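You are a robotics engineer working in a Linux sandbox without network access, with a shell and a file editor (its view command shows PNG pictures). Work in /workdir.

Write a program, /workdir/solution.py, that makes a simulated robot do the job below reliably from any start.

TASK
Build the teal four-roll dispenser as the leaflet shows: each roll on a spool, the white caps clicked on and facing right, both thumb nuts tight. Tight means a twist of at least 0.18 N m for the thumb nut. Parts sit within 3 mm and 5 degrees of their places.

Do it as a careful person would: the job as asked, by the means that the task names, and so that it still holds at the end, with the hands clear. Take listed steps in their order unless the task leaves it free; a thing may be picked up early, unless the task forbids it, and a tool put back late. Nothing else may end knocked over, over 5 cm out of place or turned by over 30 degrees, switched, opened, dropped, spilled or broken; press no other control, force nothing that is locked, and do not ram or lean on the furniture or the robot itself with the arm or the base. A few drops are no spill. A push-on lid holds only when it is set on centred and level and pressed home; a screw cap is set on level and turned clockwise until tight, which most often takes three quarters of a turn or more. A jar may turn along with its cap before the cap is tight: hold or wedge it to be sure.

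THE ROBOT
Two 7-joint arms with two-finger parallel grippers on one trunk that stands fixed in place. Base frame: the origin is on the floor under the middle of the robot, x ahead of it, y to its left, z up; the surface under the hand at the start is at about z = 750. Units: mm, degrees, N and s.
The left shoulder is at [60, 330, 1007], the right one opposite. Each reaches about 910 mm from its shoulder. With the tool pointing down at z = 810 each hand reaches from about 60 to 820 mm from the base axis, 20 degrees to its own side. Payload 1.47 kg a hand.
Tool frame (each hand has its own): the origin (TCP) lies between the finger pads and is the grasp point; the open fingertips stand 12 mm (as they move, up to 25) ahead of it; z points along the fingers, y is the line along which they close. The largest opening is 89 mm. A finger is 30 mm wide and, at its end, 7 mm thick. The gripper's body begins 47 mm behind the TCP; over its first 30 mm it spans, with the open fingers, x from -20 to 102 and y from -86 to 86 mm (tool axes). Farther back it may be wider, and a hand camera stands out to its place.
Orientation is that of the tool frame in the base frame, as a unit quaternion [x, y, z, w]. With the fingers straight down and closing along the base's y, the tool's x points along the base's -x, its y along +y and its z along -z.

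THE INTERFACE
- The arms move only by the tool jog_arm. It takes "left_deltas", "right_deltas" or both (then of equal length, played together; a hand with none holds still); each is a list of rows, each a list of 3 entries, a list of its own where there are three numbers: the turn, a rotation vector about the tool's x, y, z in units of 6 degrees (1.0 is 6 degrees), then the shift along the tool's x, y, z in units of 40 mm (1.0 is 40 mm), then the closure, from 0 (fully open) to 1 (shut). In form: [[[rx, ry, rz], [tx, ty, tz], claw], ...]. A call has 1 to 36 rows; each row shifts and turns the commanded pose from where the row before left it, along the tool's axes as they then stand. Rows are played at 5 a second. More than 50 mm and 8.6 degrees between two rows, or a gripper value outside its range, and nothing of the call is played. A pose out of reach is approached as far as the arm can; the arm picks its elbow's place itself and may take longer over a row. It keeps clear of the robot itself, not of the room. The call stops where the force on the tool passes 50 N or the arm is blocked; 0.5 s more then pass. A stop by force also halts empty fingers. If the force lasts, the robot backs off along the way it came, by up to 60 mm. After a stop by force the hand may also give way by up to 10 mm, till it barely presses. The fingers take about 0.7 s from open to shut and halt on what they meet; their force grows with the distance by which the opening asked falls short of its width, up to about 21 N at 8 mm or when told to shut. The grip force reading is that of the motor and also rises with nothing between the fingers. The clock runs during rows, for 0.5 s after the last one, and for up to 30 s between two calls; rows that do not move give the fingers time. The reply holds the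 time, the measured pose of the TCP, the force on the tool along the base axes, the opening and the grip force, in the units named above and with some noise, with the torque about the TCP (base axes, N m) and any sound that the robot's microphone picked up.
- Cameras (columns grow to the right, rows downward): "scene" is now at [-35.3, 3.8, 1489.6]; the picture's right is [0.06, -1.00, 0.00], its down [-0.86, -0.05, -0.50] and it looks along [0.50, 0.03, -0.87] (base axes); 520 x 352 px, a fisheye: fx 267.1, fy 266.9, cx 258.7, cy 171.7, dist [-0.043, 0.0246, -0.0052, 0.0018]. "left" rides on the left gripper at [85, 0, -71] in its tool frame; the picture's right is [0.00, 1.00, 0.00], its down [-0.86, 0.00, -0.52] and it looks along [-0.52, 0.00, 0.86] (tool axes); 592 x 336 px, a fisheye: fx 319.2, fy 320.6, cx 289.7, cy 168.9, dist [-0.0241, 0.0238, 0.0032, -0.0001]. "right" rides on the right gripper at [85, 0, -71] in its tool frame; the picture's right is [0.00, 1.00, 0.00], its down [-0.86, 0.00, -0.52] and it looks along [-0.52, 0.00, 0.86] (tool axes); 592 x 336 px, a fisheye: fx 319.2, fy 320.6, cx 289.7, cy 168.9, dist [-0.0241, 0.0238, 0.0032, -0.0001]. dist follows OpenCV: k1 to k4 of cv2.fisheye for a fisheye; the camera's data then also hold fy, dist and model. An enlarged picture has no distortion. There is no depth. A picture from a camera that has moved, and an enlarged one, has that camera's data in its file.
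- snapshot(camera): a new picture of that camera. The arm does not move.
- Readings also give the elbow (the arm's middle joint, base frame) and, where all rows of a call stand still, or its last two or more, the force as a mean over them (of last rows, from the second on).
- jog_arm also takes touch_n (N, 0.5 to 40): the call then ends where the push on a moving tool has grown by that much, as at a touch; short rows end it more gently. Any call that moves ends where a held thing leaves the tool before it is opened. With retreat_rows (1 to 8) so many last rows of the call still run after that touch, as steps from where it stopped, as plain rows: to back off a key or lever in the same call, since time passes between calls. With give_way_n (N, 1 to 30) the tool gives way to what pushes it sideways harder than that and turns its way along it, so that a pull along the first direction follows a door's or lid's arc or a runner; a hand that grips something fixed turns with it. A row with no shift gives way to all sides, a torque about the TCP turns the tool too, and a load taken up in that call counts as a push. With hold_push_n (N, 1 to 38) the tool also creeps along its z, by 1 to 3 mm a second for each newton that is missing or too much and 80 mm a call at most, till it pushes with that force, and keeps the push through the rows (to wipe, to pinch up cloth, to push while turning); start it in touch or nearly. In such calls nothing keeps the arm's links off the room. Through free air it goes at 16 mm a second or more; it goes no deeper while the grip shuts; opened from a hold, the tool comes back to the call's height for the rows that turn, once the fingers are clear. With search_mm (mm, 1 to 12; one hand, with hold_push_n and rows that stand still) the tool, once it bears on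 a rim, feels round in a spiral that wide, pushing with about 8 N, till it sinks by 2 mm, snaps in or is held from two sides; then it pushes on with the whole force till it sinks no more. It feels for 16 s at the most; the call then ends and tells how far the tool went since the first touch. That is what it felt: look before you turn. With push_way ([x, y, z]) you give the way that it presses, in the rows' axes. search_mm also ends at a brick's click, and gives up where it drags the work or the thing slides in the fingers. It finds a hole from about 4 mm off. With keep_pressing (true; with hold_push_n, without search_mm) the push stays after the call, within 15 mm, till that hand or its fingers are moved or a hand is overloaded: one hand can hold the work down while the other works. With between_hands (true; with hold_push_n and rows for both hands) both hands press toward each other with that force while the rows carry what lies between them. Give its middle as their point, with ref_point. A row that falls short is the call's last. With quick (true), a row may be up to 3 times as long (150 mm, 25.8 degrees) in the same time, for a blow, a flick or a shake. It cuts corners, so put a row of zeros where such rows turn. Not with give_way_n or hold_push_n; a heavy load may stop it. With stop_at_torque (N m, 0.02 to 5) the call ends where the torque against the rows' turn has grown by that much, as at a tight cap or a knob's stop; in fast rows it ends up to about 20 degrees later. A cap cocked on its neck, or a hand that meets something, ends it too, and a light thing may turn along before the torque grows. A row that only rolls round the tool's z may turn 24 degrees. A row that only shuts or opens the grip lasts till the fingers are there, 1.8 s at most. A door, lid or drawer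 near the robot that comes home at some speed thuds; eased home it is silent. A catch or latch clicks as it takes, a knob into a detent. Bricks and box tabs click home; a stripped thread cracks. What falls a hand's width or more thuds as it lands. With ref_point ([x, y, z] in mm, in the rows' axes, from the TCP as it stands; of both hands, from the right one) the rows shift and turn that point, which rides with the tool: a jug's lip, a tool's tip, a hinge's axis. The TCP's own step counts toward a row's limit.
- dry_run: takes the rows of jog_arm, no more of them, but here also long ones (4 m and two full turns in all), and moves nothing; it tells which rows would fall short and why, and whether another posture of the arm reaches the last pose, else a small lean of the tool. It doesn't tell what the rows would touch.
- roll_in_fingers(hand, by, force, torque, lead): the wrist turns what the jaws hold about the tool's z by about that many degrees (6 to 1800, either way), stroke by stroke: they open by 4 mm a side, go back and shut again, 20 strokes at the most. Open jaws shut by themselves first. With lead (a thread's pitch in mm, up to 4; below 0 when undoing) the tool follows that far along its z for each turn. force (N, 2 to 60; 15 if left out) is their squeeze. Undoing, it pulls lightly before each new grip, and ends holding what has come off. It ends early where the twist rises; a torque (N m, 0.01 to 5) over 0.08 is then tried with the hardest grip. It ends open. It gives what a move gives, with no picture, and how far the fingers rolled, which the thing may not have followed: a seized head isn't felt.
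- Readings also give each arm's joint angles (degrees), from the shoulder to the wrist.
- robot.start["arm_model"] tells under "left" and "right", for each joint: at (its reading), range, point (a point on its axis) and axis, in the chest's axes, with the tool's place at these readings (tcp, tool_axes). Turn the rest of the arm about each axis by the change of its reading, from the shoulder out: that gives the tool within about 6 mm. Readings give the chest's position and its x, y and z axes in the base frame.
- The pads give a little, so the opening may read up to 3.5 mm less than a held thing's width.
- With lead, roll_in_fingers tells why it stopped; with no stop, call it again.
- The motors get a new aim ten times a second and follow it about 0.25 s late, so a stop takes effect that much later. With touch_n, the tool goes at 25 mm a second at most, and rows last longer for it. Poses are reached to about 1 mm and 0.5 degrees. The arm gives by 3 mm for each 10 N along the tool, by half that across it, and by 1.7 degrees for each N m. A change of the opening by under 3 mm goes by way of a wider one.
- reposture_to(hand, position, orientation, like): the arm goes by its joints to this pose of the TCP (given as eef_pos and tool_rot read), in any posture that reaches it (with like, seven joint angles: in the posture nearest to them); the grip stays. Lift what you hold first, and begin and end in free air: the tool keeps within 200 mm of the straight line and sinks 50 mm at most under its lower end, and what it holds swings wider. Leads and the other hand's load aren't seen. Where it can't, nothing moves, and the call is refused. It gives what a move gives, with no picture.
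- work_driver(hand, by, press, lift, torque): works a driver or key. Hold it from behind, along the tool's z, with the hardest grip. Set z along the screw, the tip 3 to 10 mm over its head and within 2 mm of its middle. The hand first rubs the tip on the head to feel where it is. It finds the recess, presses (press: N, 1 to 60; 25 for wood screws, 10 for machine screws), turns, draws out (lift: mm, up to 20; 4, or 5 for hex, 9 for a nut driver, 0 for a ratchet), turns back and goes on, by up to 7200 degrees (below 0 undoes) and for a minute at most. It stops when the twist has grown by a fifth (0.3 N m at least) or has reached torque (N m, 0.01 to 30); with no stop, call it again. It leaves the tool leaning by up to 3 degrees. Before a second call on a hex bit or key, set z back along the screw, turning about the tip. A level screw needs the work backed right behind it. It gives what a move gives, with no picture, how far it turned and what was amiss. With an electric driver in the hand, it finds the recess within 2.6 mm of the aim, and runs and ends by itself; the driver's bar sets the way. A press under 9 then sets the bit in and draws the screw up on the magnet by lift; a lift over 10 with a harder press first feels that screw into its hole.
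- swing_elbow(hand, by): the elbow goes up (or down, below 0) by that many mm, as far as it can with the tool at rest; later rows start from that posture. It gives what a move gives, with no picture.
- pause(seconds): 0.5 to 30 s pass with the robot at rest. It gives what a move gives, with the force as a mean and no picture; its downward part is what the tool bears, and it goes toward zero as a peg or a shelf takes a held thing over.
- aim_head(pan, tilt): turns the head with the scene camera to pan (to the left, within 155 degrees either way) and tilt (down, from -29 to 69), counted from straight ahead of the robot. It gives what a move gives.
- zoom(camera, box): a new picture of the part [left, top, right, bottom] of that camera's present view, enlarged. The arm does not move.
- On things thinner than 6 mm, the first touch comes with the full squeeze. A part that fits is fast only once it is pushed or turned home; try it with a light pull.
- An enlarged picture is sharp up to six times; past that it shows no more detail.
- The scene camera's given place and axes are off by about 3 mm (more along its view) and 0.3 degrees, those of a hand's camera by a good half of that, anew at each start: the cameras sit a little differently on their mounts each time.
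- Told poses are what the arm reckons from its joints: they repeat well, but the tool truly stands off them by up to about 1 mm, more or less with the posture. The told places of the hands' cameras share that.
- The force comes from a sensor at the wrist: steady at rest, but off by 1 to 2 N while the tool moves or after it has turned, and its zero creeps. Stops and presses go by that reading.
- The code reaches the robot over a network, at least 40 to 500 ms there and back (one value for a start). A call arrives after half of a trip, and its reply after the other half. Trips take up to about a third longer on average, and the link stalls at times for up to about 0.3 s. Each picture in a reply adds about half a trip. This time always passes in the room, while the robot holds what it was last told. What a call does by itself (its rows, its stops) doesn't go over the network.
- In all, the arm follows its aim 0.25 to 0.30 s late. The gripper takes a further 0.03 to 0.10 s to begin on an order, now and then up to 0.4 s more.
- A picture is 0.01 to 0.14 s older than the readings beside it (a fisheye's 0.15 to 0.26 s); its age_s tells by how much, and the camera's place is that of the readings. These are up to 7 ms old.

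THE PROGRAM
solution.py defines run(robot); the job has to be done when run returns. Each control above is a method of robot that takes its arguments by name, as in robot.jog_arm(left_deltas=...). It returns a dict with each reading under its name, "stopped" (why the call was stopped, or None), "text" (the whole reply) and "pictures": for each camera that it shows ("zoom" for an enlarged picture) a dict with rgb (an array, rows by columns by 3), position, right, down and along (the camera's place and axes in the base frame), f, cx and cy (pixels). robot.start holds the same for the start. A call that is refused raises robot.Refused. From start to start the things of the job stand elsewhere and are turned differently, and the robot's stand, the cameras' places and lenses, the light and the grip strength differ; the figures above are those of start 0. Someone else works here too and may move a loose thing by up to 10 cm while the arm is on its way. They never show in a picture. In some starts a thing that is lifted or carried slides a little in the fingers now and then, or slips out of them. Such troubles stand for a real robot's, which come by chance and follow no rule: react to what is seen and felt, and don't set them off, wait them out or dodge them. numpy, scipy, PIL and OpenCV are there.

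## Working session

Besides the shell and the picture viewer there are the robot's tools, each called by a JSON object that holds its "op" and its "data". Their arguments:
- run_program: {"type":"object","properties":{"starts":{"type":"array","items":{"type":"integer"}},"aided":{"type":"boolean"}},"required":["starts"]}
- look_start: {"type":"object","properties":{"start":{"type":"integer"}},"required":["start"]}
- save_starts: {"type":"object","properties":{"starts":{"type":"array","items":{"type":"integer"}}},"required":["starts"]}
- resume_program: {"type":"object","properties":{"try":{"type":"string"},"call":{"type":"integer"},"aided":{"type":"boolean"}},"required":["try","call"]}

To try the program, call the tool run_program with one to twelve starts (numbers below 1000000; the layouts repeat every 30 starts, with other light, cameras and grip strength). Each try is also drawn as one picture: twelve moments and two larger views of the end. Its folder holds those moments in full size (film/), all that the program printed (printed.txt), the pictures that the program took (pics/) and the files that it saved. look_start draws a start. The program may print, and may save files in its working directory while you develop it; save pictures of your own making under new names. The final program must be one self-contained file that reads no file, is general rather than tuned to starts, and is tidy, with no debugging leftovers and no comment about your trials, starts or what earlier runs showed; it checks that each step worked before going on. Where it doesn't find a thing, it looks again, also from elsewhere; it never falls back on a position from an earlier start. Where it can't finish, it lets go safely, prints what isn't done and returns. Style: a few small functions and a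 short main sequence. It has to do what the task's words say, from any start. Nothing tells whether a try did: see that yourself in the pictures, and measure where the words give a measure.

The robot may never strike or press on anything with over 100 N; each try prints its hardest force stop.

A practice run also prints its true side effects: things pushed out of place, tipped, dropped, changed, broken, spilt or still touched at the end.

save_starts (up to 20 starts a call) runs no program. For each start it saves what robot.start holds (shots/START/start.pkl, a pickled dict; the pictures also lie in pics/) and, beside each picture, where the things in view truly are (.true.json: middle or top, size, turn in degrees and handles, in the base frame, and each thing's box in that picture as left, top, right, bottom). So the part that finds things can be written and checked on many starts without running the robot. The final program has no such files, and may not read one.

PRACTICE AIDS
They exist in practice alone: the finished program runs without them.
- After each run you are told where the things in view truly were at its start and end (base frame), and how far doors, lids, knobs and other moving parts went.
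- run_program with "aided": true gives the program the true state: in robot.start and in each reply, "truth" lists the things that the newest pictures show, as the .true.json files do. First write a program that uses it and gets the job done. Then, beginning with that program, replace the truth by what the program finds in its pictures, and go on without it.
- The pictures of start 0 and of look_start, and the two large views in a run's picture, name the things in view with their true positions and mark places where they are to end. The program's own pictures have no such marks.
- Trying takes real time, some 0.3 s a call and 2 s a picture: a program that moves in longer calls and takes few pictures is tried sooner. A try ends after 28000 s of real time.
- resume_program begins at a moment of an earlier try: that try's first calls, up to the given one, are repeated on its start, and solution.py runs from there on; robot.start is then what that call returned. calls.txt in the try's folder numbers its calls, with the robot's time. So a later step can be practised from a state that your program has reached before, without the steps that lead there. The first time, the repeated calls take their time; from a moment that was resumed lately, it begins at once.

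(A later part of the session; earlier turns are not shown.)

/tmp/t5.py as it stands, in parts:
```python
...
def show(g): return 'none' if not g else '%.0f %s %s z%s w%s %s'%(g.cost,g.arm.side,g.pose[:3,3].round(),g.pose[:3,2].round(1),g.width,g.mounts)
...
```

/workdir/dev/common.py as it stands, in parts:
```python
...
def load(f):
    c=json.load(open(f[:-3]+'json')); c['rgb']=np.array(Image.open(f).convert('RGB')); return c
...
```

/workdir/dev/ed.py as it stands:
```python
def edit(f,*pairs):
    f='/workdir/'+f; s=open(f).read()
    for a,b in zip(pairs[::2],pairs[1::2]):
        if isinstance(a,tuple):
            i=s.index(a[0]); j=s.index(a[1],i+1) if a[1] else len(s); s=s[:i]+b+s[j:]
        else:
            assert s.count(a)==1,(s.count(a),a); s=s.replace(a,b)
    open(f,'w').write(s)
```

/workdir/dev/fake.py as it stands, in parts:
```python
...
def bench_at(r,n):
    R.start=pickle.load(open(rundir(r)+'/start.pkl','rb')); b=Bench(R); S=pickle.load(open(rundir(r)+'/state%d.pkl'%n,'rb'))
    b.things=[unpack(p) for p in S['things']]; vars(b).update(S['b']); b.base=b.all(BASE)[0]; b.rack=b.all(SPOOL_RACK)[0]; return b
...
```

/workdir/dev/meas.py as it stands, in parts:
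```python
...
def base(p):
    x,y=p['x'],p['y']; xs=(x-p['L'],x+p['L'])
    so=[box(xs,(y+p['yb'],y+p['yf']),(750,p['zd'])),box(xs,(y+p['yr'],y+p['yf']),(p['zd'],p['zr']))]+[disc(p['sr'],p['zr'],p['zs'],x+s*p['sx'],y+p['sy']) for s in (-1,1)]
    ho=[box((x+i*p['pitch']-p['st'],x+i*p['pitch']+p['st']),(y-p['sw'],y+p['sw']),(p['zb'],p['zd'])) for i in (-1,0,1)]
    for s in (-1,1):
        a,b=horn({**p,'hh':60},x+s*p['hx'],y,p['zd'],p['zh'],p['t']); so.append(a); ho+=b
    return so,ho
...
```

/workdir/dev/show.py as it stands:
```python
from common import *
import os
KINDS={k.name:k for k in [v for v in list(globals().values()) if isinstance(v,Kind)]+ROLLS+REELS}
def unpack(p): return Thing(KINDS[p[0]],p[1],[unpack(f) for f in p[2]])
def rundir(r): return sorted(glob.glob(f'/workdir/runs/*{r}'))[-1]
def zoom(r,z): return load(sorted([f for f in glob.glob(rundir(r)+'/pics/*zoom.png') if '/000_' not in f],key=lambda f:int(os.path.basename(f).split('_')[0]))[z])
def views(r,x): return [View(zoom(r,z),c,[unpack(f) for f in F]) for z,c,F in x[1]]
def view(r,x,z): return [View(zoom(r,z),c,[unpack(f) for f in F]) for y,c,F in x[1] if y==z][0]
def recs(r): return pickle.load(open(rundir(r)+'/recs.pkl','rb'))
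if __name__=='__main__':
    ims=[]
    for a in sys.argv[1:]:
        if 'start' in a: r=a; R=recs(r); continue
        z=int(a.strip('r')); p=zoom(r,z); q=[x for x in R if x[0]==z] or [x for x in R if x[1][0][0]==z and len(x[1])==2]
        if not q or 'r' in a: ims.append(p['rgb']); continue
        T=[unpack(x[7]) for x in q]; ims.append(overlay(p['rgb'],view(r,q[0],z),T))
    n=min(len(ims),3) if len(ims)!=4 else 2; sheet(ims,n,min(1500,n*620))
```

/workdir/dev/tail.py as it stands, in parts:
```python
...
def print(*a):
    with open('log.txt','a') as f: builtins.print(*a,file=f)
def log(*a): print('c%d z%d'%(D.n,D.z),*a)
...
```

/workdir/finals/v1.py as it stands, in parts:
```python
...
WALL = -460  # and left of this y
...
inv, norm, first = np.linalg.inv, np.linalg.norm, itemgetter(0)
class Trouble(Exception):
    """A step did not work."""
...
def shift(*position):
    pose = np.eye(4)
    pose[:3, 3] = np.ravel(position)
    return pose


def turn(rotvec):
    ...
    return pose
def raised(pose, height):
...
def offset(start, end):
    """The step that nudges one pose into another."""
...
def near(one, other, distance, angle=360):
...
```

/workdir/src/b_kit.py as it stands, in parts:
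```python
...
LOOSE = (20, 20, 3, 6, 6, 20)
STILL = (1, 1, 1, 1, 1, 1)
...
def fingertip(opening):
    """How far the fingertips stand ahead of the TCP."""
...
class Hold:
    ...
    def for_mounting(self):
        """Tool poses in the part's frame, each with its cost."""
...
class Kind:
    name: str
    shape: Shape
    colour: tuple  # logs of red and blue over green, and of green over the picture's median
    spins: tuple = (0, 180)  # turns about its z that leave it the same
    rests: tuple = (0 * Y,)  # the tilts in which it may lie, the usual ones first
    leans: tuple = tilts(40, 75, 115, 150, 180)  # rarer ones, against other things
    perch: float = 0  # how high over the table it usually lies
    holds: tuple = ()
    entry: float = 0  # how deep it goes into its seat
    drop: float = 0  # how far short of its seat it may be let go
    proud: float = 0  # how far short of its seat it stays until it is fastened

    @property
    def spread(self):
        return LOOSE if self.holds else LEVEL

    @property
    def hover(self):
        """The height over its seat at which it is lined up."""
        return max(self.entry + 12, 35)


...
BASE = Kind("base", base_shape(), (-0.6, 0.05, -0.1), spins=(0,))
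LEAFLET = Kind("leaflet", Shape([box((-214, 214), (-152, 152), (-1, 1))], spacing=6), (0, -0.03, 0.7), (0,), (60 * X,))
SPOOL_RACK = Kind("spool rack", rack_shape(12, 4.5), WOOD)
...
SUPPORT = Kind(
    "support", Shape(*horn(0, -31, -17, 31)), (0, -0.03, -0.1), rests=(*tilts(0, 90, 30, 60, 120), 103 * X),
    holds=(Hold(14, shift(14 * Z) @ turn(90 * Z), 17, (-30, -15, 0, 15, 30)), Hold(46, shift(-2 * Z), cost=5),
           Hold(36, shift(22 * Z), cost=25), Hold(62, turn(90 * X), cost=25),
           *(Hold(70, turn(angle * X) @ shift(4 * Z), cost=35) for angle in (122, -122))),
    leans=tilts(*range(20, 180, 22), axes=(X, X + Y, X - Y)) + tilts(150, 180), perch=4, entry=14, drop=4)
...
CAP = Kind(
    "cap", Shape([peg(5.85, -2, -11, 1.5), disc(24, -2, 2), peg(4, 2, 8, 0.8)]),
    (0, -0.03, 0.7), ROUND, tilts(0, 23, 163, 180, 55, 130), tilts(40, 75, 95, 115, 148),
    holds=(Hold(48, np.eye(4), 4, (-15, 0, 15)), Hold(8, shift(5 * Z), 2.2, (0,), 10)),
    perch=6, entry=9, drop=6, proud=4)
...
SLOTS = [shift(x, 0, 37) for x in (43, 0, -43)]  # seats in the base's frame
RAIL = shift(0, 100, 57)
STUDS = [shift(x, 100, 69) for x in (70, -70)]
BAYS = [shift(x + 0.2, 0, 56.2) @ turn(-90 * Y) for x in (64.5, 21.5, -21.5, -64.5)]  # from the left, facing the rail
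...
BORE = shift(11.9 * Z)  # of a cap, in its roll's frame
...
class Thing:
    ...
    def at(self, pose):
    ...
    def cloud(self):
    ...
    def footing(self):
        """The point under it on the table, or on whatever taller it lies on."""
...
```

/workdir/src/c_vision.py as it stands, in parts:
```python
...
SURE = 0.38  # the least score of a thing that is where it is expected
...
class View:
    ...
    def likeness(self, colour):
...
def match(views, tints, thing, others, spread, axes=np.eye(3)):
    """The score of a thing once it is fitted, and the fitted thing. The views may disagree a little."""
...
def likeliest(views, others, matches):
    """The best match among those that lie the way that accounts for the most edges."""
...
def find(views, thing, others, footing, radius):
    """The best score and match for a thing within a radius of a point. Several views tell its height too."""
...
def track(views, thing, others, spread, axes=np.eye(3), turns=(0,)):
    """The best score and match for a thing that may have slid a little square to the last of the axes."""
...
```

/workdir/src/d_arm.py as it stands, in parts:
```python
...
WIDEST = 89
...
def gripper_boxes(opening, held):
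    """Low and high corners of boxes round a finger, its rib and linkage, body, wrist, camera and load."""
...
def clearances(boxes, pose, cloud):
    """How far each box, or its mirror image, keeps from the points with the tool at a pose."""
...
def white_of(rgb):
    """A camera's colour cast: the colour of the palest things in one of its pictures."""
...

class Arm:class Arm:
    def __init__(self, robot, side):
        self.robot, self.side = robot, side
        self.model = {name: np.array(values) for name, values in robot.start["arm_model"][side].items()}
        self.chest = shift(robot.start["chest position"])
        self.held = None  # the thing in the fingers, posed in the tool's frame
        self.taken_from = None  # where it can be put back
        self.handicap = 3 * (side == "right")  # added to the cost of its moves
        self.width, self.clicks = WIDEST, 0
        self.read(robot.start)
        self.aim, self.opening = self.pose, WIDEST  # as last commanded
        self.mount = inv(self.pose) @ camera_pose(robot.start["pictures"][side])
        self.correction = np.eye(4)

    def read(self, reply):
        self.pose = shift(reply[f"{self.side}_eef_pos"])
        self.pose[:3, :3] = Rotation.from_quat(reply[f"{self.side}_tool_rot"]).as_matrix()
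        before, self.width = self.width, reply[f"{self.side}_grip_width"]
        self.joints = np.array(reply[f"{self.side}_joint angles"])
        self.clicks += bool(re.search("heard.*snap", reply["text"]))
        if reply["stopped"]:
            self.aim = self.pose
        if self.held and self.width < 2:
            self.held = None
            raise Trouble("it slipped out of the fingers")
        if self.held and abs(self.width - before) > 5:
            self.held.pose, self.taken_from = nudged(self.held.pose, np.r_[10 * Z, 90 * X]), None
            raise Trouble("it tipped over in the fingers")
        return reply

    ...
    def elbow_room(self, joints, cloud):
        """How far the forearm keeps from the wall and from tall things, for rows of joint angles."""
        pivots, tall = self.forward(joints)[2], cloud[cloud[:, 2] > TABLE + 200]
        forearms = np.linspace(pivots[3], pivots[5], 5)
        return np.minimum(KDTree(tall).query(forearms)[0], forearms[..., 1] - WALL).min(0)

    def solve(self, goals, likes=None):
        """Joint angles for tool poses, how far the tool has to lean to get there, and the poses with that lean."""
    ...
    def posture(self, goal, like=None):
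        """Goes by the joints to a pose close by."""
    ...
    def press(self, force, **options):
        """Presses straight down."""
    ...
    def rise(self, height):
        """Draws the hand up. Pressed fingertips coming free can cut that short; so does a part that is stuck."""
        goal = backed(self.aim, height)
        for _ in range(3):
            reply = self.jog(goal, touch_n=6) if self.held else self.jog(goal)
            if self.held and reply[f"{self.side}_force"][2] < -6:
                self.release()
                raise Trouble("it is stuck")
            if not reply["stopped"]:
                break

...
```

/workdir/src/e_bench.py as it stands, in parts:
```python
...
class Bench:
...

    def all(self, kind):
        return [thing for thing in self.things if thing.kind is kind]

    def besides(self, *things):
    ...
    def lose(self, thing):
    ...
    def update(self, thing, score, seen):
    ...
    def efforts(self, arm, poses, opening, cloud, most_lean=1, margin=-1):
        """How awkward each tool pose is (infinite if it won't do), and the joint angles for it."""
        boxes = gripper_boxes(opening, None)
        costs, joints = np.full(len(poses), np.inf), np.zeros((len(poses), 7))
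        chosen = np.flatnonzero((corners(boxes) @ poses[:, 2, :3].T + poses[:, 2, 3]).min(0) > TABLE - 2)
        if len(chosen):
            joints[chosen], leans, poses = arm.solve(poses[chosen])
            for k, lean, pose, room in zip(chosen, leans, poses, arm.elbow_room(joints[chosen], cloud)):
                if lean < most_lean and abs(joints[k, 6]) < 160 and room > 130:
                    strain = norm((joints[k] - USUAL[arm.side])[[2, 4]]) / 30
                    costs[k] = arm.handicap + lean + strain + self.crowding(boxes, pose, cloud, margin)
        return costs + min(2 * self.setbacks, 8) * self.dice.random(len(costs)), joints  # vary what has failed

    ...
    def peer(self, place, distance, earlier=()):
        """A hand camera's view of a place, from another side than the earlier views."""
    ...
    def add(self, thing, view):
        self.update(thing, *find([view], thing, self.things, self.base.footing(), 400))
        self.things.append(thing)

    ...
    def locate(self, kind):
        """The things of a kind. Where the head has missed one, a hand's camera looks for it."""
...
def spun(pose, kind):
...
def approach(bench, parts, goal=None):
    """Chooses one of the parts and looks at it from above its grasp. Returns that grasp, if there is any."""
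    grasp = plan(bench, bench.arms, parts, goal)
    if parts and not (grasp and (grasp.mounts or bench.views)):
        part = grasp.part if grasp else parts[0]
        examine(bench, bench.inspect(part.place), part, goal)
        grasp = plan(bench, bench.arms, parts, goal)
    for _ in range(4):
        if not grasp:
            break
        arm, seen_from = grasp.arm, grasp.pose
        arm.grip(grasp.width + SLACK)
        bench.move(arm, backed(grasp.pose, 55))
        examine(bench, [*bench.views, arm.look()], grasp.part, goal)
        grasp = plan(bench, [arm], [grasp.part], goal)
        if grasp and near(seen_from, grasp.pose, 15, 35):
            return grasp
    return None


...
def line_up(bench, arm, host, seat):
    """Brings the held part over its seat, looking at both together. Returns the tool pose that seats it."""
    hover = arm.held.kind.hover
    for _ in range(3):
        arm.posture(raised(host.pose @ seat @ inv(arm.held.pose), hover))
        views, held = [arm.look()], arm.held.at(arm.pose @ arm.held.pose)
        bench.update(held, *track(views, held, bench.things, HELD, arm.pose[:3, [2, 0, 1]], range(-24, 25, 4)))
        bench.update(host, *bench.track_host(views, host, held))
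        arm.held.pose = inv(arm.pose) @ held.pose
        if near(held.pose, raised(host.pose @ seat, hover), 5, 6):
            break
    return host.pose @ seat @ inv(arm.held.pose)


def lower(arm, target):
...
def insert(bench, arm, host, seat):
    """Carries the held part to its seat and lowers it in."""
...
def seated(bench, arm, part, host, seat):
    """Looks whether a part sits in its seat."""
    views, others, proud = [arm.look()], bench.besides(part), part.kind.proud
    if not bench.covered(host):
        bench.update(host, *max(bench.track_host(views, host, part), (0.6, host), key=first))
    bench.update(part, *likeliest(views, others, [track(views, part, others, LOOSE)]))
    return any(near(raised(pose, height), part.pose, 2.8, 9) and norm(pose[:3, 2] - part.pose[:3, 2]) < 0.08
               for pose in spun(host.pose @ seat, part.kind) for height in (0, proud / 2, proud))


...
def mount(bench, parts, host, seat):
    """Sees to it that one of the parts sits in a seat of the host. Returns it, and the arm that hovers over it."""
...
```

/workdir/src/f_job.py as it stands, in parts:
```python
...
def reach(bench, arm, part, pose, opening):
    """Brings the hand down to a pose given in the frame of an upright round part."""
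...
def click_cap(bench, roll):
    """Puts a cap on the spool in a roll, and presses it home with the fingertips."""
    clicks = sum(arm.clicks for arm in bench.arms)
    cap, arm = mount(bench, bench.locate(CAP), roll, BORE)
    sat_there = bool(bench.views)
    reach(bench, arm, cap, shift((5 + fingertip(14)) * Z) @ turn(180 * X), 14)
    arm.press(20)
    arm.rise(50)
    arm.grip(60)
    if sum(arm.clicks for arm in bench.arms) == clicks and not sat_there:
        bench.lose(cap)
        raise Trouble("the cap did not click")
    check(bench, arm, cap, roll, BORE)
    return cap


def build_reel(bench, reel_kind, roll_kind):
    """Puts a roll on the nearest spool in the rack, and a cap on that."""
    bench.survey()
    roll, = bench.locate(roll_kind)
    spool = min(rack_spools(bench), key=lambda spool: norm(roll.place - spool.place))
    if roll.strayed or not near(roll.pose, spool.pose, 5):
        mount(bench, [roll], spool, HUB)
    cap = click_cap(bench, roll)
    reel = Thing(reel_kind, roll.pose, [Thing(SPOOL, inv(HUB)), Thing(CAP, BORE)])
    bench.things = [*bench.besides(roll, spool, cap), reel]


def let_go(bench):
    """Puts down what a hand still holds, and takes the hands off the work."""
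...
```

```bash
cd /workdir && sed -i 's/class Arm:class Arm:/class Arm:/' src/d_arm.py && sed -i 's/(0, -0.03, /(0, 0, /' src/b_kit.py && python - <<'E'
import sys; sys.path.insert(0,'dev')
from ed import edit
edit('src/d_arm.py','''        self.width, self.clicks = WIDEST, 0
''','''        self.clicked = False  # whether the cap of the reel in the making has been heard to click
        self.width = WIDEST
''','self.clicks += bool(','self.clicked |= bool(')
edit('src/e_bench.py','''    def all(self, kind):''','''    @property
    def clicked(self):
        return any(arm.clicked for arm in self.arms)

    def all(self, kind):''',
('    for _ in range(3):\n        arm.posture(raised(host','        views, held'),'''    for _ in range(4):
        arm.posture(raised(host.pose @ seat @ inv(arm.held.pose), hover))
''','''            break
    return host.pose @ seat @ inv(arm.held.pose)
''','''            return host.pose @ seat @ inv(arm.held.pose)
    raise Trouble("it does not line up")
''','''    """Looks whether a part sits in its seat."""
''','''    """Looks whether a part sits in its seat. A cap that has clicked does."""
    if part.kind is CAP and bench.clicked:
        return True
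''')
edit('src/f_job.py',('    clicks = sum(','def build_reel'),'''    cap, arm = mount(bench, bench.locate(CAP), roll, BORE)
    reach(bench, arm, cap, shift((5 + fingertip(14)) * Z) @ turn(180 * X), 14)
    arm.press(20)
    arm.rise(50)
    if not bench.clicked:
        bench.lose(cap)
        raise Trouble("the cap did not click")
    return cap


''','''    bench.things = [*bench.besides(roll, spool, cap), reel]
''','''    bench.things = [*bench.besides(roll, spool, cap), reel]
    for arm in bench.arms:
        arm.clicked = False
''')
edit('dev/show.py',"def zoom(r,z): return load(","""def zoom(r,z):
    p=zoom0(r,z); S=startof(r); e=np.array(p['position']); cam='scene' if e[2]>1400 else min(('left','right'),key=lambda c:norm(corr(r,z)-corr(r,{'left':0,'right':1}[c],1)))
    w=white_of(S['pictures'][cam]['rgb']); p['rgb']=(p['rgb']/w).clip(0,255/w.max()).round().astype(np.uint8); return p
@cache
def startof(r): return pickle.load(open(rundir(r)+'/start.pkl','rb'))
@cache
def corr(r,z,cal=0):
    if not cal: return ([c for x in recs(r) for y,c,F in x[1] if y==z] or [np.eye(4)])[0][:3,3]
    return np.array(re.findall(r'z%d cal \\[(.*)\\]'%z,open(rundir(r)+'/log.txt').read()+'z%d cal [0 0 0]'%z)[0].split()[:3],float)
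def zoom0(r,z): return load(""","def recs(r):","@cache\ndef recs(r):")
E
cat > dev/seat.py <<'E'
from show import *
# seat checks: free fit against the level fit
out=[]
for d in sorted(glob.glob('/workdir/runs/04[23]*')+glob.glob('/workdir/runs/03[89]*')+glob.glob('/workdir/runs/040*')):
    r=d.split('/')[-1]; R=recs(r); L=open(d+'/log.txt').read()
    for x in R:
        if x[2]=='track' and tuple(x[5][0])==LOOSE and len(x[1])==1 and not any(y[0]==x[0] and y[2]=='find' for y in R):
            V=views(r,x); t=unpack(x[3]); O=[unpack(o) for o in x[4]]; T=[v.likeness(t.kind.colour).clip(.4) for v in V]
            s1,b=track(V,t,O,LOOSE); s0,a=max((match(V,T,t.at(raised(t.pose,h*t.kind.proud)),O,STILL) for h in (0,.5,1)),key=first)
            e=re.findall(r'z%d   see %s .*?(ERR.*|\n)'%(x[0],t.kind.name),L)[-1].strip()
            o=offset(t.pose,b.pose); ang=np.degrees(norm(t.pose[:3,2]-b.pose[:3,2])); dist=min(norm(o[:3]-h*t.kind.proud*Z) for h in(0,.5,1))
            out.append((t.kind.name.split()[-1],s1-s0))
            if ang>3.5 or dist>2.2: print(r,x[0],t.kind.name,'free %.2f still %.2f'%(s1,s0),'d %.1f a %.1f'%(dist,ang),offset(t.pose,a.pose)[:5].round(1),e,flush=True)
for k in set(k for k,_ in out): print(k,np.percentile([v for j,v in out if j==k],[0,10,50,90,100]),sum(j==k for j,v in out))
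E
python dev/seat.py
```

```text
038_start11 28 spool free 0.84 still 0.83 d 5.0 a 0.3 [ 4.5 -0.5  0.4 -0.1 -0.3] ERR [-0.7 -0.3 -0.8] t0
038_start11 35 spool free 0.83 still 0.83 d 4.0 a 0.3 [ 3.5  0.5  0.2 -0.1 -0.2] ERR [-0.  -0.2 -0.8] t0
038_start11 102 cap free 0.74 still 0.74 d 5.1 a 13.7 [-0.8  0.7 -0.5 -0.   0.1] ERR [-0.8 -0.4 -0.4] t0
038_start11 152 cap free 0.84 still 0.79 d 1.4 a 4.2 [ 0.9 -0.4 -0.4 -0.1  0.2] ERR [-0.9 -0.6 -0. ] t0
038_start14 31 spool free 0.85 still 0.83 d 3.4 a 0.2 [ 3.2 -0.2  0.5  0.1 -0.2] ERR [-0.4 -0.4 -0.2] t0
040_start26 131 thumb nut free 0.87 still 0.84 d 2.2 a 1.1 [-1.6  0.1  3.2  0.  -0.1] 
042_start10 27 thumb nut free 0.73 still 0.69 d 3.1 a 0.6 [-1.7 -1.  -1.6 -0.  -0.1] 
042_start10 32 thumb nut free 0.73 still 0.68 d 3.0 a 0.6 [ 0.7 -1.4 -1.5 -0.  -0. ] 
042_start10 65 cap free 0.77 still 0.77 d 0.7 a 3.7 [-0.4 -0.6 -0.4  0.7 -0.1] ERR [1.3 0.9 0.6] t0
042_start13 34 thumb nut free 0.77 still 0.75 d 3.5 a 0.5 [-2.1 -1.1 -1.9  0.  -0. ] 
042_start13 39 thumb nut free 0.68 still 0.64 d 4.3 a 0.6 [-0.8 -2.8 -2.2  0.2 -0.1] 
042_start13 46 cap free 0.89 still 0.83 d 1.0 a 3.8 [ 0.6 -0.9  0.8 -0.2  0.1] ERR [ 0.3 -0.4  0.4] t0
042_start15 27 thumb nut free 0.77 still 0.72 d 3.8 a 0.9 [-2.5 -0.2 -2.   0.1 -0.1] 
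042_start15 32 thumb nut free 0.72 still 0.69 d 3.3 a 0.9 [-1.9 -1.3 -1.8  0.  -0.1] 
042_start19 27 thumb nut free 0.73 still 0.71 d 3.4 a 0.3 [-1.7 -1.8 -2.1  0.1 -0.1] 
042_start19 32 thumb nut free 0.80 still 0.76 d 3.5 a 0.5 [ 0.3 -2.1 -1.9  0.1 -0.1] 
042_start5 28 thumb nut free 0.77 still 0.72 d 3.5 a 1.2 [-2.2 -0.5 -1.7  0.1 -0.1] 
042_start5 33 thumb nut free 0.78 still 0.74 d 3.6 a 0.4 [-2.4  0.3 -1.9 -0.  -0.1] 
042_start7 27 thumb nut free 0.75 still 0.72 d 3.2 a 0.3 [-1.8 -1.2 -1.7  0.  -0. ] 
042_start7 32 thumb nut free 0.78 still 0.74 d 3.3 a 1.0 [-0.3  0.5 -0.9 -0.2  0.1] 
043_start16 53 thumb nut free 0.89 still 0.88 d 2.3 a 2.2 [-0.1  0.6  6.2  0.2  0.1] 
043_start23 62 thumb nut free 0.85 still 0.82 d 2.4 a 1.8 [-0.8  0.   5.9  0.   0. ] 
043_start23 81 cap free 0.88 still 0.84 d 1.2 a 3.6 [-1.1 -0.8  1.  -0.2  0.2] ERR [ 1.3  2.1 -0.9] t0
043_start24 151 blue roll free 0.97 still 0.95 d 2.2 a 0.2 [ 0.7 -1.7  1.   0.1  0.1] ERR [ 0.4 -1.4  1.6] t0
043_start9 77 cap free 0.77 still 0.76 d 0.9 a 4.5 [ 1.1 -1.1 -0.  -0.2 -0. ] ERR [0.  1.  0.8] t0
043_start9 89 cap free 0.74 still 0.71 d 3.1 a 12.0 [ 0.6 -0.   1.2 -0.  -0. ] ERR [-0.5 -1.4  3.5] t0
043_start9 94 cap free 0.71 still 0.72 d 3.6 a 12.6 [-0.   0.1 -0.2  0.2 -0.2] ERR [ 0.1 -1.6  1.2] t0
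043_start9 98 cap free 0.68 still 0.54 d 2.6 a 2.3 [-1.4  0.5 -0.5 -0.2 -0.1] ERR [-1.9 -2.4  5. ] t19
reel [-0.01  0.01  0.02  0.03  0.04] 58
roll [0.01 0.02 0.02 0.02 0.04] 59
support [0.07 0.09 0.11 0.12 0.18] 56
nut [-0.    0.01  0.03  0.04  0.06] 60
cap [-0.01  0.01  0.02  0.03  0.13] 119
spool [0.   0.   0.01 0.02 0.02] 13
plate [0.   0.03 0.08 0.12 0.14] 17
```

```bash
cd /workdir && python - <<'E'
import sys; sys.path.insert(0,'dev')
from ed import edit
edit('src/e_bench.py','''    bench.update(part, *likeliest(views, others, [track(views, part, others, LOOSE)]))
''','''    score, steady = track(views, part, others, STILL)  # a loose fit may stray to a shadow's edge
    best = max((score + 0.04, steady), track(views, part, others, LOOSE), key=first)
    bench.update(part, *likeliest(views, others, [best]))
''')
E
cat > dev/seat.py <<'E'
from show import *
out=[]
for d in sorted(glob.glob('/workdir/runs/%s*'%sys.argv[1])):
    r=d.split('/')[-1]; R=recs(r)
    for k,x in enumerate(R):
        B=[y for y in R if y[0]==x[0] and y[3][0]=='base']
        if x[2]=='track' and tuple(x[5][0])==LOOSE and len(x[1])==1 and B:
            V=views(r,x); t=unpack(x[3]); O=[unpack(o) for o in x[4]]; base=B[0][7][1]
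            s,a=track(V,t,O,STILL); b=max((s+.04,a),track(V,t,O,LOOSE),key=first)[1]
            seat=min((base@s for s in [*SLOTS,RAIL,*STUDS,*BAYS]),key=lambda p:norm(p[:3,3]-b.place)); o=b.place-seat[:3,3]
            dist=min(norm(o-h*t.kind.proud*Z) for h in(0,.5,1)); ang=np.degrees(norm(seat[:3,2]-b.pose[:3,2])); out.append((t.kind.name.split()[-1],dist,ang))
            if dist>2.1 or ang>3: print(r,x[0],t.kind.name,o,'%.1f %.1f'%(dist,ang))
for k in set(k[0] for k in out): print(k,np.percentile([v[1:] for v in out if v[0]==k],[50,90,100],axis=0).T.ravel())
E
python dev/seat.py '04[23]'
```

```text
042_start10 31 thumb nut [-0.36  1.66  1.38] 2.2 0.2
042_start13 38 thumb nut [-0.1   1.76  1.5 ] 2.2 0.1
042_start7 32 thumb nut [-2.54 -0.19  3.54] 2.7 0.2
043_start24 13 support [ -1.06   7.47 -10.6 ] 13.0 83.0
043_start24 64 thumb nut [-1.35 -1.16  4.02] 2.2 1.0
plate [1.08 1.24 1.83 0.24 0.37 0.74]
reel [0.77 1.19 1.79 0.28 0.6  0.86]
nut [1.51 2.06 2.67 0.28 1.81 2.19]
support [ 0.4   0.7  13.01  0.03  0.06 83.03]
```

```bash
cd /workdir && python - <<'E'
import sys; sys.path.insert(0,'dev')
from ed import edit
edit('src/e_bench.py','''    return any(near(raised(pose, height), part.pose, 2.8, 9) and norm(pose[:3, 2] - part.pose[:3, 2]) < 0.08
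               for pose''','''    return any(near(raised(pose, height), part.pose, 2.8 + proud / 8, 9) and pose[:3, 2] @ part.pose[:3, 2] > 0.997
               for pose''')
E
sed -n '/STEP support 3/,/STEP tear/p' runs/042_start13/log.txt | cut -c1-150 | head -14; grep -h "plan.* support" runs/042_start{13,5,19}/log.txt | cut -c1-120 | awk 'NR%2==0'; cat dev/fake.py
```

```text
c89 z14 STEP support 3 t=140 cpu=39
c95 z15   plan 11.3 right support [ 761.3 -113.7  821. ] z [ 0. -0. -1.] cam [-0.  1. -0.] w 14 RESCUE
c105 z17   see support 0.68 [ 761.2 -124.1  784.1] t0.6 moved [-0.1 -1.4 -0.9] ERR [-0.8 -2.1 -0.9] t0
c105 z17   plan 11.4 right support [ 761.2 -114.7  820. ] z [-0. -0. -1.] cam [-0.  1. -0.] w 14 RESCUE
c118 z18   see support 0.71 [ 761.9 -123.9  784. ] t0.4 moved [ 0.7  0.2 -0.1] ERR [-0.1 -1.9 -1. ] t0
c118 z18   plan 12.6 right support [ 762.  -114.7  819.9] z [-0. -0. -1.] cam [-0. -1.  0.] w 14 RESCUE
c121 z19   see support 0.70 [ 761.  -124.1  786.2] t1.3 moved [-0.9 -0.2  2.2] ERR [-1.  -2.1  1.2] t0
c121 z19   plan 10.6 right support [ 761.  -114.3  821.9] z [ 0. -0. -1.] cam [-0. -1.  0.] w 14 RESCUE
c123 z19    jog_ touch_n=8 [ 761.2 -113.7  822.4] F [-0.1 -0.1 -0.1] w 26.0
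c125 z19    jog_ touch_n=6 [ 759.  -114.2  847.1] F [-0.3  0.  -0.7] w 14.3
c127 z19    jog_ touch_n=4 [700.  -34.1 818.4] F [-0.1  0.1  0.7] w 14.0
support 3: the support had to be set down first
c145 z22 SEEK support 0.73 [708 -37 782] t0 
c145 z22   plan 23.0 left support [713.  -36.7 807.1] z [ 0.3 -0.  -1. ] cam [ 1.  -0.   0.3] w 14 
c40 z8   plan 29.4 right support [ 720.5 -123.3  806.9] z [ 0. -0. -1.] cam [-0.  1. -0.] w 14 
c72 z12   plan 27.3 right support [ 678.  -122.9  806.9] z [-0. -0. -1.] cam [-0.  1. -0.] w 14 
c105 z17   plan 11.4 right support [ 761.2 -114.7  820. ] z [-0. -0. -1.] cam [-0.  1. -0.] w 14 RESCUE
c121 z19   plan 10.6 right support [ 761.  -114.3  821.9] z [ 0. -0. -1.] cam [-0. -1.  0.] w 14 RESCUE
c151 z23   plan 22.6 left support [713.6 -37.  805.8] z [ 0.3 -0.  -1. ] cam [ 1.  -0.   0.3] w 14 
c39 z8   plan 29.7 right support [ 719.3 -122.7  806.9] z [-0. -0. -1.] cam [-0.  1. -0.] w 14 
c71 z12   plan 27.5 right support [ 677.7 -122.9  806.9] z [-0. -0. -1.] cam [-0.  1. -0.] w 14 
c107 z17   plan 27.8 right support [ 761.5 -122.6  806.9] z [-0. -0. -1.] cam [-0.  1. -0.] w 14 
c40 z8   plan 29.2 right support [ 721.  -121.5  806.9] z [-0. -0. -1.] cam [ 0.  1. -0.] w 14 
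c74 z12   plan 27.1 right support [ 678.9 -121.7  806.9] z [-0. -0. -1.] cam [ 0.  1. -0.] w 14 
c107 z16   plan 29.5 right support [ 762.8 -121.7  806.9] z [ 0. -0. -1.] cam [ 0.  1. -0.] w 14 
from show import *
class R:
    Refused=KeyError
def bench_at(r,n):
    R.start=pickle.load(open(rundir(r)+'/start.pkl','rb')); b=Bench(R); S=pickle.load(open(rundir(r)+'/state%d.pkl'%n,'rb'))
    b.things=[unpack(p) for p in S['things']]; vars(b).update(S['b']); b.base=b.all(BASE)[0]; b.rack=b.all(SPOOL_RACK)[0]; return b
def bench_rec(r,x):
    b=bench_at(r,min(int(os.path.basename(f)[5:-4]) for f in glob.glob(rundir(r)+'/state*')))
    t=unpack(x[7]); b.things=[unpack(o) for o in x[4]]+[t]; b.base=b.all(BASE)[0]; return b,t
def pivots(a,j):
    P=a.chest.copy(); out=[]
    for ax,p,d in zip(a.model['axis'],a.model['point'],j-a.model['at']):
        out.append(apply(P,p)); P=P@shift(p)@turn(ax*d)@shift(-p)
    return np.array(out)
```

```bash
cd /workdir && cat > /tmp/t.py <<'E'
import sys; sys.path.insert(0,'/workdir/dev')
from fake import *
b=bench_at('042_start13',89); part=b.all(SUPPORT)[0]; goal=b.base.pose@SLOTS[2]; cloud=b.cloud(part)
print(b.all(LEAFLET)[0].place, [ (t.kind.name,t.place) for t in b.things if near(t.pose,goal,120) or near(t.pose,part.pose,110)])
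for arm in b.arms:
    for (tool,c),p in zip(SUPPORT.holds[0].for_mounting(),SUPPORT.holds[0].pitches):
        P=spun(part.pose,SUPPORT)@tool; G=spun(goal,SUPPORT)@tool; j,l,_=arm.solve(P); j2,l2,_=arm.solve(G)
        print(arm.side,p,'pick',b.efforts(arm,P,26,cloud,6)[0].round(),l.round(),arm.elbow_room(j,cloud).round(),'place',b.efforts(arm,G,26,cloud,.5)[0].round(),l2.round(1),arm.elbow_room(j2,cloud).round(),j2[:,6].round(),[round(float(clearances(gripper_boxes(26,None),g,cloud).min()),1) for g in G])
E
python /tmp/t.py
```

```text
[ 617.78 -310.03  882.17] [('base', array([ 535.23, -109.63,  749.93])), ('support', array([ 761.3 , -122.71,  785.  ])), ('support rack', array([ 719.31, -122.82,  750.  ])), ('blue roll', array([796.84, -41.62, 759.28]))]
left -30 pick [inf inf] [17. 47.] [369. 270.] place [16. 27.] [0.  0.3] [316. 159.] [ 91. -36.] [5.5, 0.2]
left -15 pick [inf inf] [24. 38.] [340. 296.] place [13. 13.] [0. 0.] [292. 219.] [119. -37.] [6.7, 6.7]
left 0 pick [inf inf] [31. 31.] [318. 318.] place [11. 11.] [0. 0.] [260. 261.] [135. -44.] [8.1, 8.1]
left 15 pick [inf inf] [38. 24.] [296. 340.] place [12. 12.] [0. 0.] [218. 294.] [142. -59.] [6.7, 6.7]
left 30 pick [inf inf] [47. 17.] [270. 369.] place [14. 14.] [0.3 0. ] [159. 317.] [143. -87.] [5.5, 5.5]
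right -30 pick [inf inf] [13.  0.] [167.  93.] place [18. inf] [0. 0.] [263. 127.] [-45.  63.] [5.5, 0.2]
right -15 pick [inf inf] [8. 1.] [145. 111.] place [15. 17.] [0. 0.] [223. 160.] [-54.  87.] [6.7, 6.7]
right 0 pick [inf inf] [4. 4.] [125. 125.] place [14. 14.] [0. 0.] [187. 188.] [-69. 110.] [8.1, 8.1]
right 15 pick [inf inf] [1. 8.] [110. 145.] place [16. 15.] [0. 0.] [159. 224.] [-92. 125.] [6.7, 6.7]
right 30 pick [inf inf] [ 0. 14.] [ 92. 168.] place [inf 16.] [0. 0.] [127. 264.] [-117.  134.] [5.5, 5.5]
```

```bash
cd /workdir && grep -B2 -i "blocked" runs/0[34]*/log.txt | cut -c6-190 | head -12; for f in runs/03[2-9]*/log.txt runs/04*/log.txt; do grep -m1 "see leaflet" $f | sed 's/.*leaflet....//; s/t60.*//' | tr -d '\n'; done
```

```text
034_start12/log.txt-c480 z68 SEEK green roll 0.13 [ 447. -107.  788.] t27 MISSING
034_start12/log.txt-c480 z68 PEER [363.1  90.4 750.2] 320
034_start12/log.txt:c481 z68    repo [ 382.6  -96.3 1013.4] F [0.1 0.3 0.3] w 88.8 the right forearm leant on something, up to 31 N stopped: the arm was blocked (forearm on something ou
034_start12/log.txt:green reel: stopped (right hand): the arm was blocked (forearm on something outside); the commanded pose is now the measured one
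034_start12/log.txt:c482 z68    repo [ 399.4 -102.  1045.1] F [0.1 0.1 0.3] w 88.8 the right forearm leant on something, up to 47 N stopped: the arm was blocked (forearm on something ou
034_start12/log.txt:green reel: stopped (right hand): the arm was blocked (forearm on something outside); the commanded pose is now the measured one

035_start11/log.txt-c428 z58 SEEK orange reel 0.79 [655  32 769] t166 ERR [-0.9 -0.1  0.2] t16
035_start11/log.txt-c428 z58   plan 56.1 right orange reel [652.4  40.2 785.8] z [ 0.4 -0.7 -0.6] cam [ 0.6 -0.3  0.7] w 58 
035_start11/log.txt:c433 z58    repo [ 535.8 -274.8 1435.6] F [-0.1 -0.7 -0.6] w 70.4 the right forearm leant on something, up to 55 N stopped: the arm was blocked (forearm on something
035_start11/log.txt:orange reel: stopped (right hand): the arm was blocked (forearm on something outside); the commanded pose is now the measured one
035_start11/log.txt-c434 z58    repo [ 513.4 -245.2 1468.5] F [-0.4 -1.5 -0.6] w 70.4 the right forearm leant on something, up to 7 N
5 [ 611.7 -362.4  882.1] 9 [ 643.5 -332.3  882.1] 1 [ 608.2 -422.7  882. ] 5 [ 638.  -323.8  882.1] 4 [ 604.6 -273.5  882. ] 6 [ 545.2 -347.9  882. ] 3 [ 542.3 -391.1  882. ] 9 [ 625.7 -307.3  882. ] 3 [ 542.7 -391.4  882. ] 8 [ 523.7 -440.2  882. ] 9 [ 582.6 -275.7  882. ] 9 [ 606.9 -363.7  882. ] 9 [ 582.7 -275.7  882. ] 1 [ 608.2 -422.6  882. ] 4 [ 637.6 -292.2  882.2] 1 [ 617.8 -310.   882.2] 5 [ 605.7 -305.3  882.1] 3 [ 599.1 -294.1  882. ] 1 [ 622.6 -312.8  882. ] 1 [ 629.1 -292.8  882. ] 8 [ 606.7 -362.3  882. ] 5 [ 515.5 -381.6  882. ] 9 [ 597.3 -287.6  882.1] 0 [ 597.6 -273.9  882. ] 4 [ 516.8 -331.7  881.9] 3 [ 582.6 -314.   882. ] 6 [ 624.8 -319.7  882. ] 4 [ 623.5 -405.   882.1] 
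```

```bash
cd /workdir && python - <<'E'
import sys; sys.path.insert(0,'dev')
from ed import edit
edit('src/d_arm.py','''        """How far the forearm keeps from the wall and from tall things, for rows of joint angles."""''','''        """The room that the forearm has to spare from tall things and from the wall, for rows of joint angles."""''',
'query(forearms)[0], forearms[..., 1] - WALL).min(0)','query(forearms)[0] - 115, forearms[..., 1] - WALL - 130).min(0)')
edit('src/e_bench.py','room > 130','room > 0','''        self.update(thing, *find([view], thing, self.things, self.base.footing(), 400))
''','''        score, seen = find([view], thing, self.things, self.base.footing(), 400)
        if score < SURE:
            score, seen = find([self.peer(seen.place, 340)], thing, self.things, seen.footing(), 160)
        self.update(thing, score, seen)
''')
E
awk 'length>120{print FILENAME": "FNR}' src/*.py; sh dev/b.sh "" && python -c "import solution"
```

```text
(no output)
```

{"op": "run_program", "data": {"starts": [18,1019,1009,1007,1018,1016], "aided": true}}

```text
start 18: the program ran to its end; ended at 1321 s after 627 calls; force stops 0; side effects: none; picture: runs/045_start18/film.png
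truly, at the start (base frame, mm): reel support middle [762.0, -172.0, 785.0], turned 180.0 degrees; reel support middle [720.0, -172.0, 785.0], turned 180.0 degrees; reel support middle [678.0, -172.0, 785.0], turned 180.0 degrees; tape spool middle [640.0, 83.0, 771.0], turned 180.0 degrees; orange tape roll middle [699.0, -82.0, 759.0], turned -180.0 degrees; tape spool middle [570.0, 83.0, 771.0], turned -180.0 degrees; green tape roll middle [324.0, 111.0, 759.0], turned 38.0 degrees; tape spool middle [500.0, 83.0, 771.0], turned -180.0 degrees; cream tape roll middle [801.0, 81.0, 759.0], turned 79.0 degrees; tape spool middle [430.0, 83.0, 771.0], turned -180.0 degrees; blue tape roll middle [789.0, -71.0, 759.0], turned 116.0 degrees; tear plate middle [535.0, 11.0, 764.0], turned 180.0 degrees; spool cap middle [323.0, -7.0, 765.0], turned -180.0 degrees; spool cap middle [323.0, -77.0, 765.0], turned 180.0 degrees; spool cap middle [323.0, -147.0, 765.0], turned 180.0 degrees; spool cap middle [323.0, -253.0, 760.0], turned -14.0 degrees
truly, at the end (base frame, mm): reel support middle [535.0, -158.0, 787.0], turned -180.0 degrees; reel support middle [578.0, -158.0, 787.0], turned -179.0 degrees; reel support middle [492.0, -158.0, 787.0], turned -179.0 degrees; tape spool middle [604.0, -158.0, 806.0], turned 91.0 degrees; orange tape roll middle [599.0, -158.0, 805.0], turned 91.0 degrees; tape spool middle [519.0, -159.0, 806.0], turned 90.0 degrees; green tape roll middle [556.0, -158.0, 805.0], turned -89.0 degrees; tape spool middle [475.0, -159.0, 806.0], turned 90.0 degrees; cream tape roll middle [513.0, -158.0, 805.0], turned -89.0 degrees; tape spool middle [561.0, -158.0, 806.0], turned 99.0 degrees; blue tape roll middle [470.0, -159.0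, 805.0], turned 90.0 degrees; tear plate middle [533.0, -57.0, 807.0], turned -180.0 degrees; spool cap middle [546.0, -159.0, 806.0], turned 91.0 degrees; spool cap middle [503.0, -159.0, 806.0], turned 90.0 degrees; spool cap middle [589.0, -158.0, 806.0], turned -89.0 degrees; spool cap middle [459.0, -159.0, 806.0], turned -90.0 degrees

start 1019: the program ran to its end; ended at 1498 s after 727 calls; force stops 0; side effects: none; picture: runs/045_start1019/film.png
truly, at the start (base frame, mm): reel support middle [762.0, -122.0, 785.0], turned 180.0 degrees; reel support middle [720.0, -122.0, 785.0], turned 180.0 degrees; reel support middle [678.0, -122.0, 785.0], turned 180.0 degrees; tape spool middle [640.0, 133.0, 771.0], turned 180.0 degrees; orange tape roll middle [705.0, 55.0, 759.0], turned -176.0 degrees; tape spool middle [570.0, 133.0, 771.0], turned 180.0 degrees; green tape roll middle [274.0, 127.0, 759.0], turned 148.0 degrees; tape spool middle [500.0, 133.0, 771.0], turned 180.0 degrees; cream tape roll middle [746.0, 146.0, 759.0], turned -116.0 degrees; tape spool middle [438.0, 161.0, 766.0], turned 85.0 degrees; blue tape roll middle [794.0, 3.0, 759.0], turned -116.0 degrees; tear plate middle [516.0, 78.0, 764.0], turned 179.0 degrees; spool cap middle [371.0, 69.0, 759.0], turned -94.0 degrees; spool cap middle [323.0, -27.0, 765.0], turned 180.0 degrees; spool cap middle [323.0, -97.0, 765.0], turned 180.0 degrees; spool cap middle [323.0, -167.0, 765.0], turned 180.0 degrees
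truly, at the end (base frame, mm): reel support middle [492.0, -108.0, 787.0], turned 180.0 degrees; reel support middle [578.0, -109.0, 787.0], turned 180.0 degrees; reel support middle [535.0, -109.0, 787.0], turned 180.0 degrees; tape spool middle [605.0, -109.0, 806.0], turned 90.0 degrees; orange tape roll middle [600.0, -109.0, 805.0], turned 90.0 degrees; tape spool middle [518.0, -109.0, 806.0], turned 90.0 degrees; green tape roll middle [556.0, -109.0, 805.0], turned 90.0 degrees; tape spool middle [475.0, -109.0, 806.0], turned 89.0 degrees; cream tape roll middle [513.0, -109.0, 805.0], turned -90.0 degrees; tape spool middle [561.0, -109.0, 806.0], turned -90.0 degrees; blue tape roll middle [470.0, -109.0, 805.0], turned -90.0 degrees; tear plate middle [536.0, -8.0, 807.0], turned 179.0 degrees; spool cap middle [503.0, -109.0, 806.0], turned -90.0 degrees; spool cap middle [546.0, -109.0, 806.0], turned 90.0 degrees; spool cap middle [589.0, -109.0, 806.0], turned -90.0 degrees; spool cap middle [460.0, -109.0, 806.0], turned 89.0 degrees

start 1009: the program ran to its end; ended at 1361 s after 640 calls; force stops 0; side effects: none; picture: runs/045_start1009/film.png
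truly, at the start (base frame, mm): reel support middle [762.0, -122.0, 785.0], turned 180.0 degrees; reel support middle [720.0, -122.0, 785.0], turned 180.0 degrees; reel support middle [678.0, -122.0, 785.0], turned 180.0 degrees; tape spool middle [640.0, 133.0, 771.0], turned 180.0 degrees; orange tape roll middle [679.0, 25.0, 759.0], turned -179.0 degrees; tape spool middle [570.0, 133.0, 771.0], turned -180.0 degrees; green tape roll middle [354.0, 144.0, 759.0], turned 98.0 degrees; tape spool middle [500.0, 133.0, 771.0], turned -180.0 degrees; cream tape roll middle [775.0, 93.0, 759.0], turned -105.0 degrees; tape spool middle [430.0, 133.0, 771.0], turned -180.0 degrees; blue tape roll middle [769.0, -4.0, 759.0], turned 118.0 degrees; tear plate middle [535.0, 61.0, 764.0], turned 180.0 degrees; spool cap middle [323.0, 43.0, 765.0], turned -180.0 degrees; spool cap middle [323.0, -27.0, 765.0], turned 180.0 degrees; spool cap middle [323.0, -97.0, 765.0], turned 180.0 degrees; spool cap middle [317.0, -200.0, 760.0], turned -164.0 degrees
truly, at the end (base frame, mm): reel support middle [492.0, -108.0, 787.0], turned -180.0 degrees; reel support middle [578.0, -108.0, 787.0], turned -180.0 degrees; reel support middle [535.0, -108.0, 787.0], turned -180.0 degrees; tape spool middle [604.0, -109.0, 806.0], turned 90.0 degrees; orange tape roll middle [599.0, -109.0, 805.0], turned -89.0 degrees; tape spool middle [519.0, -108.0, 806.0], turned 90.0 degrees; green tape roll middle [557.0, -109.0, 805.0], turned -90.0 degrees; tape spool middle [476.0, -109.0, 806.0], turned 90.0 degrees; cream tape roll middle [514.0, -108.0, 805.0], turned -90.0 degrees; tape spool middle [562.0, -109.0, 806.0], turned -90.0 degrees; blue tape roll middle [471.0, -109.0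, 805.0], turned 90.0 degrees; tear plate middle [534.0, -8.0, 807.0], turned -180.0 degrees; spool cap middle [547.0, -109.0, 806.0], turned -90.0 degrees; spool cap middle [589.0, -109.0, 806.0], turned 90.0 degrees; spool cap middle [504.0, -108.0, 806.0], turned 90.0 degrees; spool cap middle [461.0, -109.0, 806.0], turned 89.0 degrees

start 1007: the program ran to its end; ended at 1454 s after 709 calls; force stops 0; side effects: none; picture: runs/045_start1007/film.png
truly, at the start (base frame, mm): reel support middle [762.0, -122.0, 785.0], turned 180.0 degrees; reel support middle [720.0, -122.0, 785.0], turned 180.0 degrees; reel support middle [678.0, -122.0, 785.0], turned 180.0 degrees; tape spool middle [668.0, 107.0, 766.0], turned -159.0 degrees; orange tape roll middle [693.0, 5.0, 759.0], turned 180.0 degrees; tape spool middle [570.0, 177.0, 765.0], turned -108.0 degrees; green tape roll middle [347.0, 124.0, 759.0], turned -109.0 degrees; tape spool middle [500.0, 133.0, 771.0], turned 180.0 degrees; cream tape roll middle [791.0, 171.0, 759.0], turned 36.0 degrees; tape spool middle [430.0, 133.0, 771.0], turned 180.0 degrees; blue tape roll middle [771.0, -11.0, 759.0], turned -88.0 degrees; tear plate middle [535.0, 61.0, 764.0], turned 180.0 degrees; spool cap middle [323.0, 43.0, 765.0], turned 180.0 degrees; spool cap middle [323.0, -27.0, 765.0], turned 180.0 degrees; spool cap middle [323.0, -97.0, 765.0], turned 180.0 degrees; spool cap middle [336.0, -202.0, 760.0], turned -173.0 degrees
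truly, at the end (base frame, mm): reel support middle [492.0, -108.0, 787.0], turned -180.0 degrees; reel support middle [578.0, -108.0, 787.0], turned -180.0 degrees; reel support middle [534.0, -108.0, 787.0], turned -180.0 degrees; tape spool middle [604.0, -107.0, 806.0], turned -89.0 degrees; orange tape roll middle [599.0, -107.0, 805.0], turned 90.0 degrees; tape spool middle [518.0, -108.0, 806.0], turned -90.0 degrees; green tape roll middle [556.0, -108.0, 805.0], turned 90.0 degrees; tape spool middle [475.0, -108.0, 806.0], turned 90.0 degrees; cream tape roll middle [513.0, -108.0, 805.0], turned -90.0 degrees; tape spool middle [561.0, -108.0, 806.0], turned -90.0 degrees; blue tape roll middle [470.0, -108.0, 805.0], turned -90.0 degrees; tear plate middle [534.0, -8.0, 807.0], turned 180.0 degrees; spool cap middle [546.0, -108.0, 806.0], turned 88.0 degrees; spool cap middle [503.0, -108.0, 806.0], turned 90.0 degrees; spool cap middle [589.0, -107.0, 806.0], turned -89.0 degrees; spool cap middle [459.0, -109.0, 806.0], turned -90.0 degrees

start 1018: the program ran to its end; ended at 1326 s after 669 calls; force stops 0; side effects: none; picture: runs/045_start1018/film.png
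truly, at the start (base frame, mm): reel support middle [762.0, -122.0, 785.0], turned 180.0 degrees; reel support middle [720.0, -122.0, 785.0], turned 180.0 degrees; reel support middle [678.0, -122.0, 785.0], turned 180.0 degrees; tape spool middle [640.0, 133.0, 771.0], turned 180.0 degrees; orange tape roll middle [702.0, -24.0, 759.0], turned -170.0 degrees; tape spool middle [570.0, 133.0, 771.0], turned -180.0 degrees; green tape roll middle [300.0, 149.0, 759.0], turned 65.0 degrees; tape spool middle [497.0, 157.0, 767.0], turned -176.0 degrees; cream tape roll middle [783.0, 114.0, 759.0], turned -147.0 degrees; tape spool middle [430.0, 133.0, 771.0], turned -180.0 degrees; blue tape roll middle [788.0, -4.0, 759.0], turned -109.0 degrees; tear plate middle [460.0, 53.0, 762.0], turned -179.0 degrees; spool cap middle [323.0, 43.0, 765.0], turned -180.0 degrees; spool cap middle [323.0, -27.0, 765.0], turned 180.0 degrees; spool cap middle [323.0, -97.0, 765.0], turned 180.0 degrees; spool cap middle [290.0, -189.0, 760.0], turned 44.0 degrees
truly, at the end (base frame, mm): reel support middle [492.0, -109.0, 787.0], turned -180.0 degrees; reel support middle [578.0, -109.0, 787.0], turned -180.0 degrees; reel support middle [534.0, -109.0, 787.0], turned -179.0 degrees; tape spool middle [604.0, -109.0, 806.0], turned 90.0 degrees; orange tape roll middle [599.0, -109.0, 805.0], turned 90.0 degrees; tape spool middle [518.0, -110.0, 806.0], turned 90.0 degrees; green tape roll middle [557.0, -109.0, 805.0], turned -90.0 degrees; tape spool middle [475.0, -110.0, 806.0], turned 90.0 degrees; cream tape roll middle [513.0, -110.0, 805.0], turned 90.0 degrees; tape spool middle [561.0, -109.0, 806.0], turned 90.0 degrees; blue tape roll middle [470.0, -110.0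, 805.0], turned -90.0 degrees; tear plate middle [533.0, -8.0, 807.0], turned -180.0 degrees; spool cap middle [459.0, -110.0, 806.0], turned 90.0 degrees; spool cap middle [546.0, -109.0, 806.0], turned 90.0 degrees; spool cap middle [589.0, -109.0, 806.0], turned 91.0 degrees; spool cap middle [503.0, -110.0, 806.0], turned 90.0 degrees

start 1016: the program ran to its end; ended at 1315 s after 651 calls; force stops 0; side effects: none; picture: runs/045_start1016/film.png
truly, at the start (base frame, mm): reel support middle [762.0, -222.0, 785.0], turned 180.0 degrees; reel support middle [720.0, -222.0, 785.0], turned 180.0 degrees; reel support middle [678.0, -222.0, 785.0], turned 180.0 degrees; tape spool middle [652.0, 79.0, 765.0], turned 87.0 degrees; orange tape roll middle [700.0, -47.0, 759.0], turned -34.0 degrees; tape spool middle [570.0, 33.0, 771.0], turned 180.0 degrees; green tape roll middle [330.0, 44.0, 759.0], turned -171.0 degrees; tape spool middle [500.0, 33.0, 771.0], turned 180.0 degrees; cream tape roll middle [742.0, 51.0, 759.0], turned -19.0 degrees; tape spool middle [430.0, 33.0, 771.0], turned 180.0 degrees; blue tape roll middle [795.0, -115.0, 759.0], turned -8.0 degrees; tear plate middle [536.0, -36.0, 764.0], turned -175.0 degrees; spool cap middle [323.0, -57.0, 765.0], turned 180.0 degrees; spool cap middle [323.0, -127.0, 765.0], turned 180.0 degrees; spool cap middle [323.0, -197.0, 765.0], turned 180.0 degrees; spool cap middle [323.0, -267.0, 765.0], turned 180.0 degrees
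truly, at the end (base frame, mm): reel support middle [533.0, -210.0, 787.0], turned 179.0 degrees; reel support middle [576.0, -211.0, 787.0], turned 179.0 degrees; reel support middle [490.0, -210.0, 787.0], turned 179.0 degrees; tape spool middle [602.0, -212.0, 806.0], turned -91.0 degrees; orange tape roll middle [597.0, -212.0, 805.0], turned -91.0 degrees; tape spool middle [516.0, -211.0, 806.0], turned 89.0 degrees; green tape roll middle [554.0, -211.0, 805.0], turned 90.0 degrees; tape spool middle [473.0, -210.0, 806.0], turned 89.0 degrees; cream tape roll middle [511.0, -211.0, 805.0], turned -91.0 degrees; tape spool middle [560.0, -211.0, 806.0], turned -91.0 degrees; blue tape roll middle [468.0, -210.0, 805.0], turned -91.0 degrees; tear plate middle [534.0, -110.0, 807.0], turned 179.0 degrees; spool cap middle [544.0, -211.0, 806.0], turned 90.0 degrees; spool cap middle [501.0, -211.0, 806.0], turned 89.0 degrees; spool cap middle [587.0, -212.0, 806.0], turned -91.0 degrees; spool cap middle [458.0, -209.0, 806.0], turned 89.0 degrees
```

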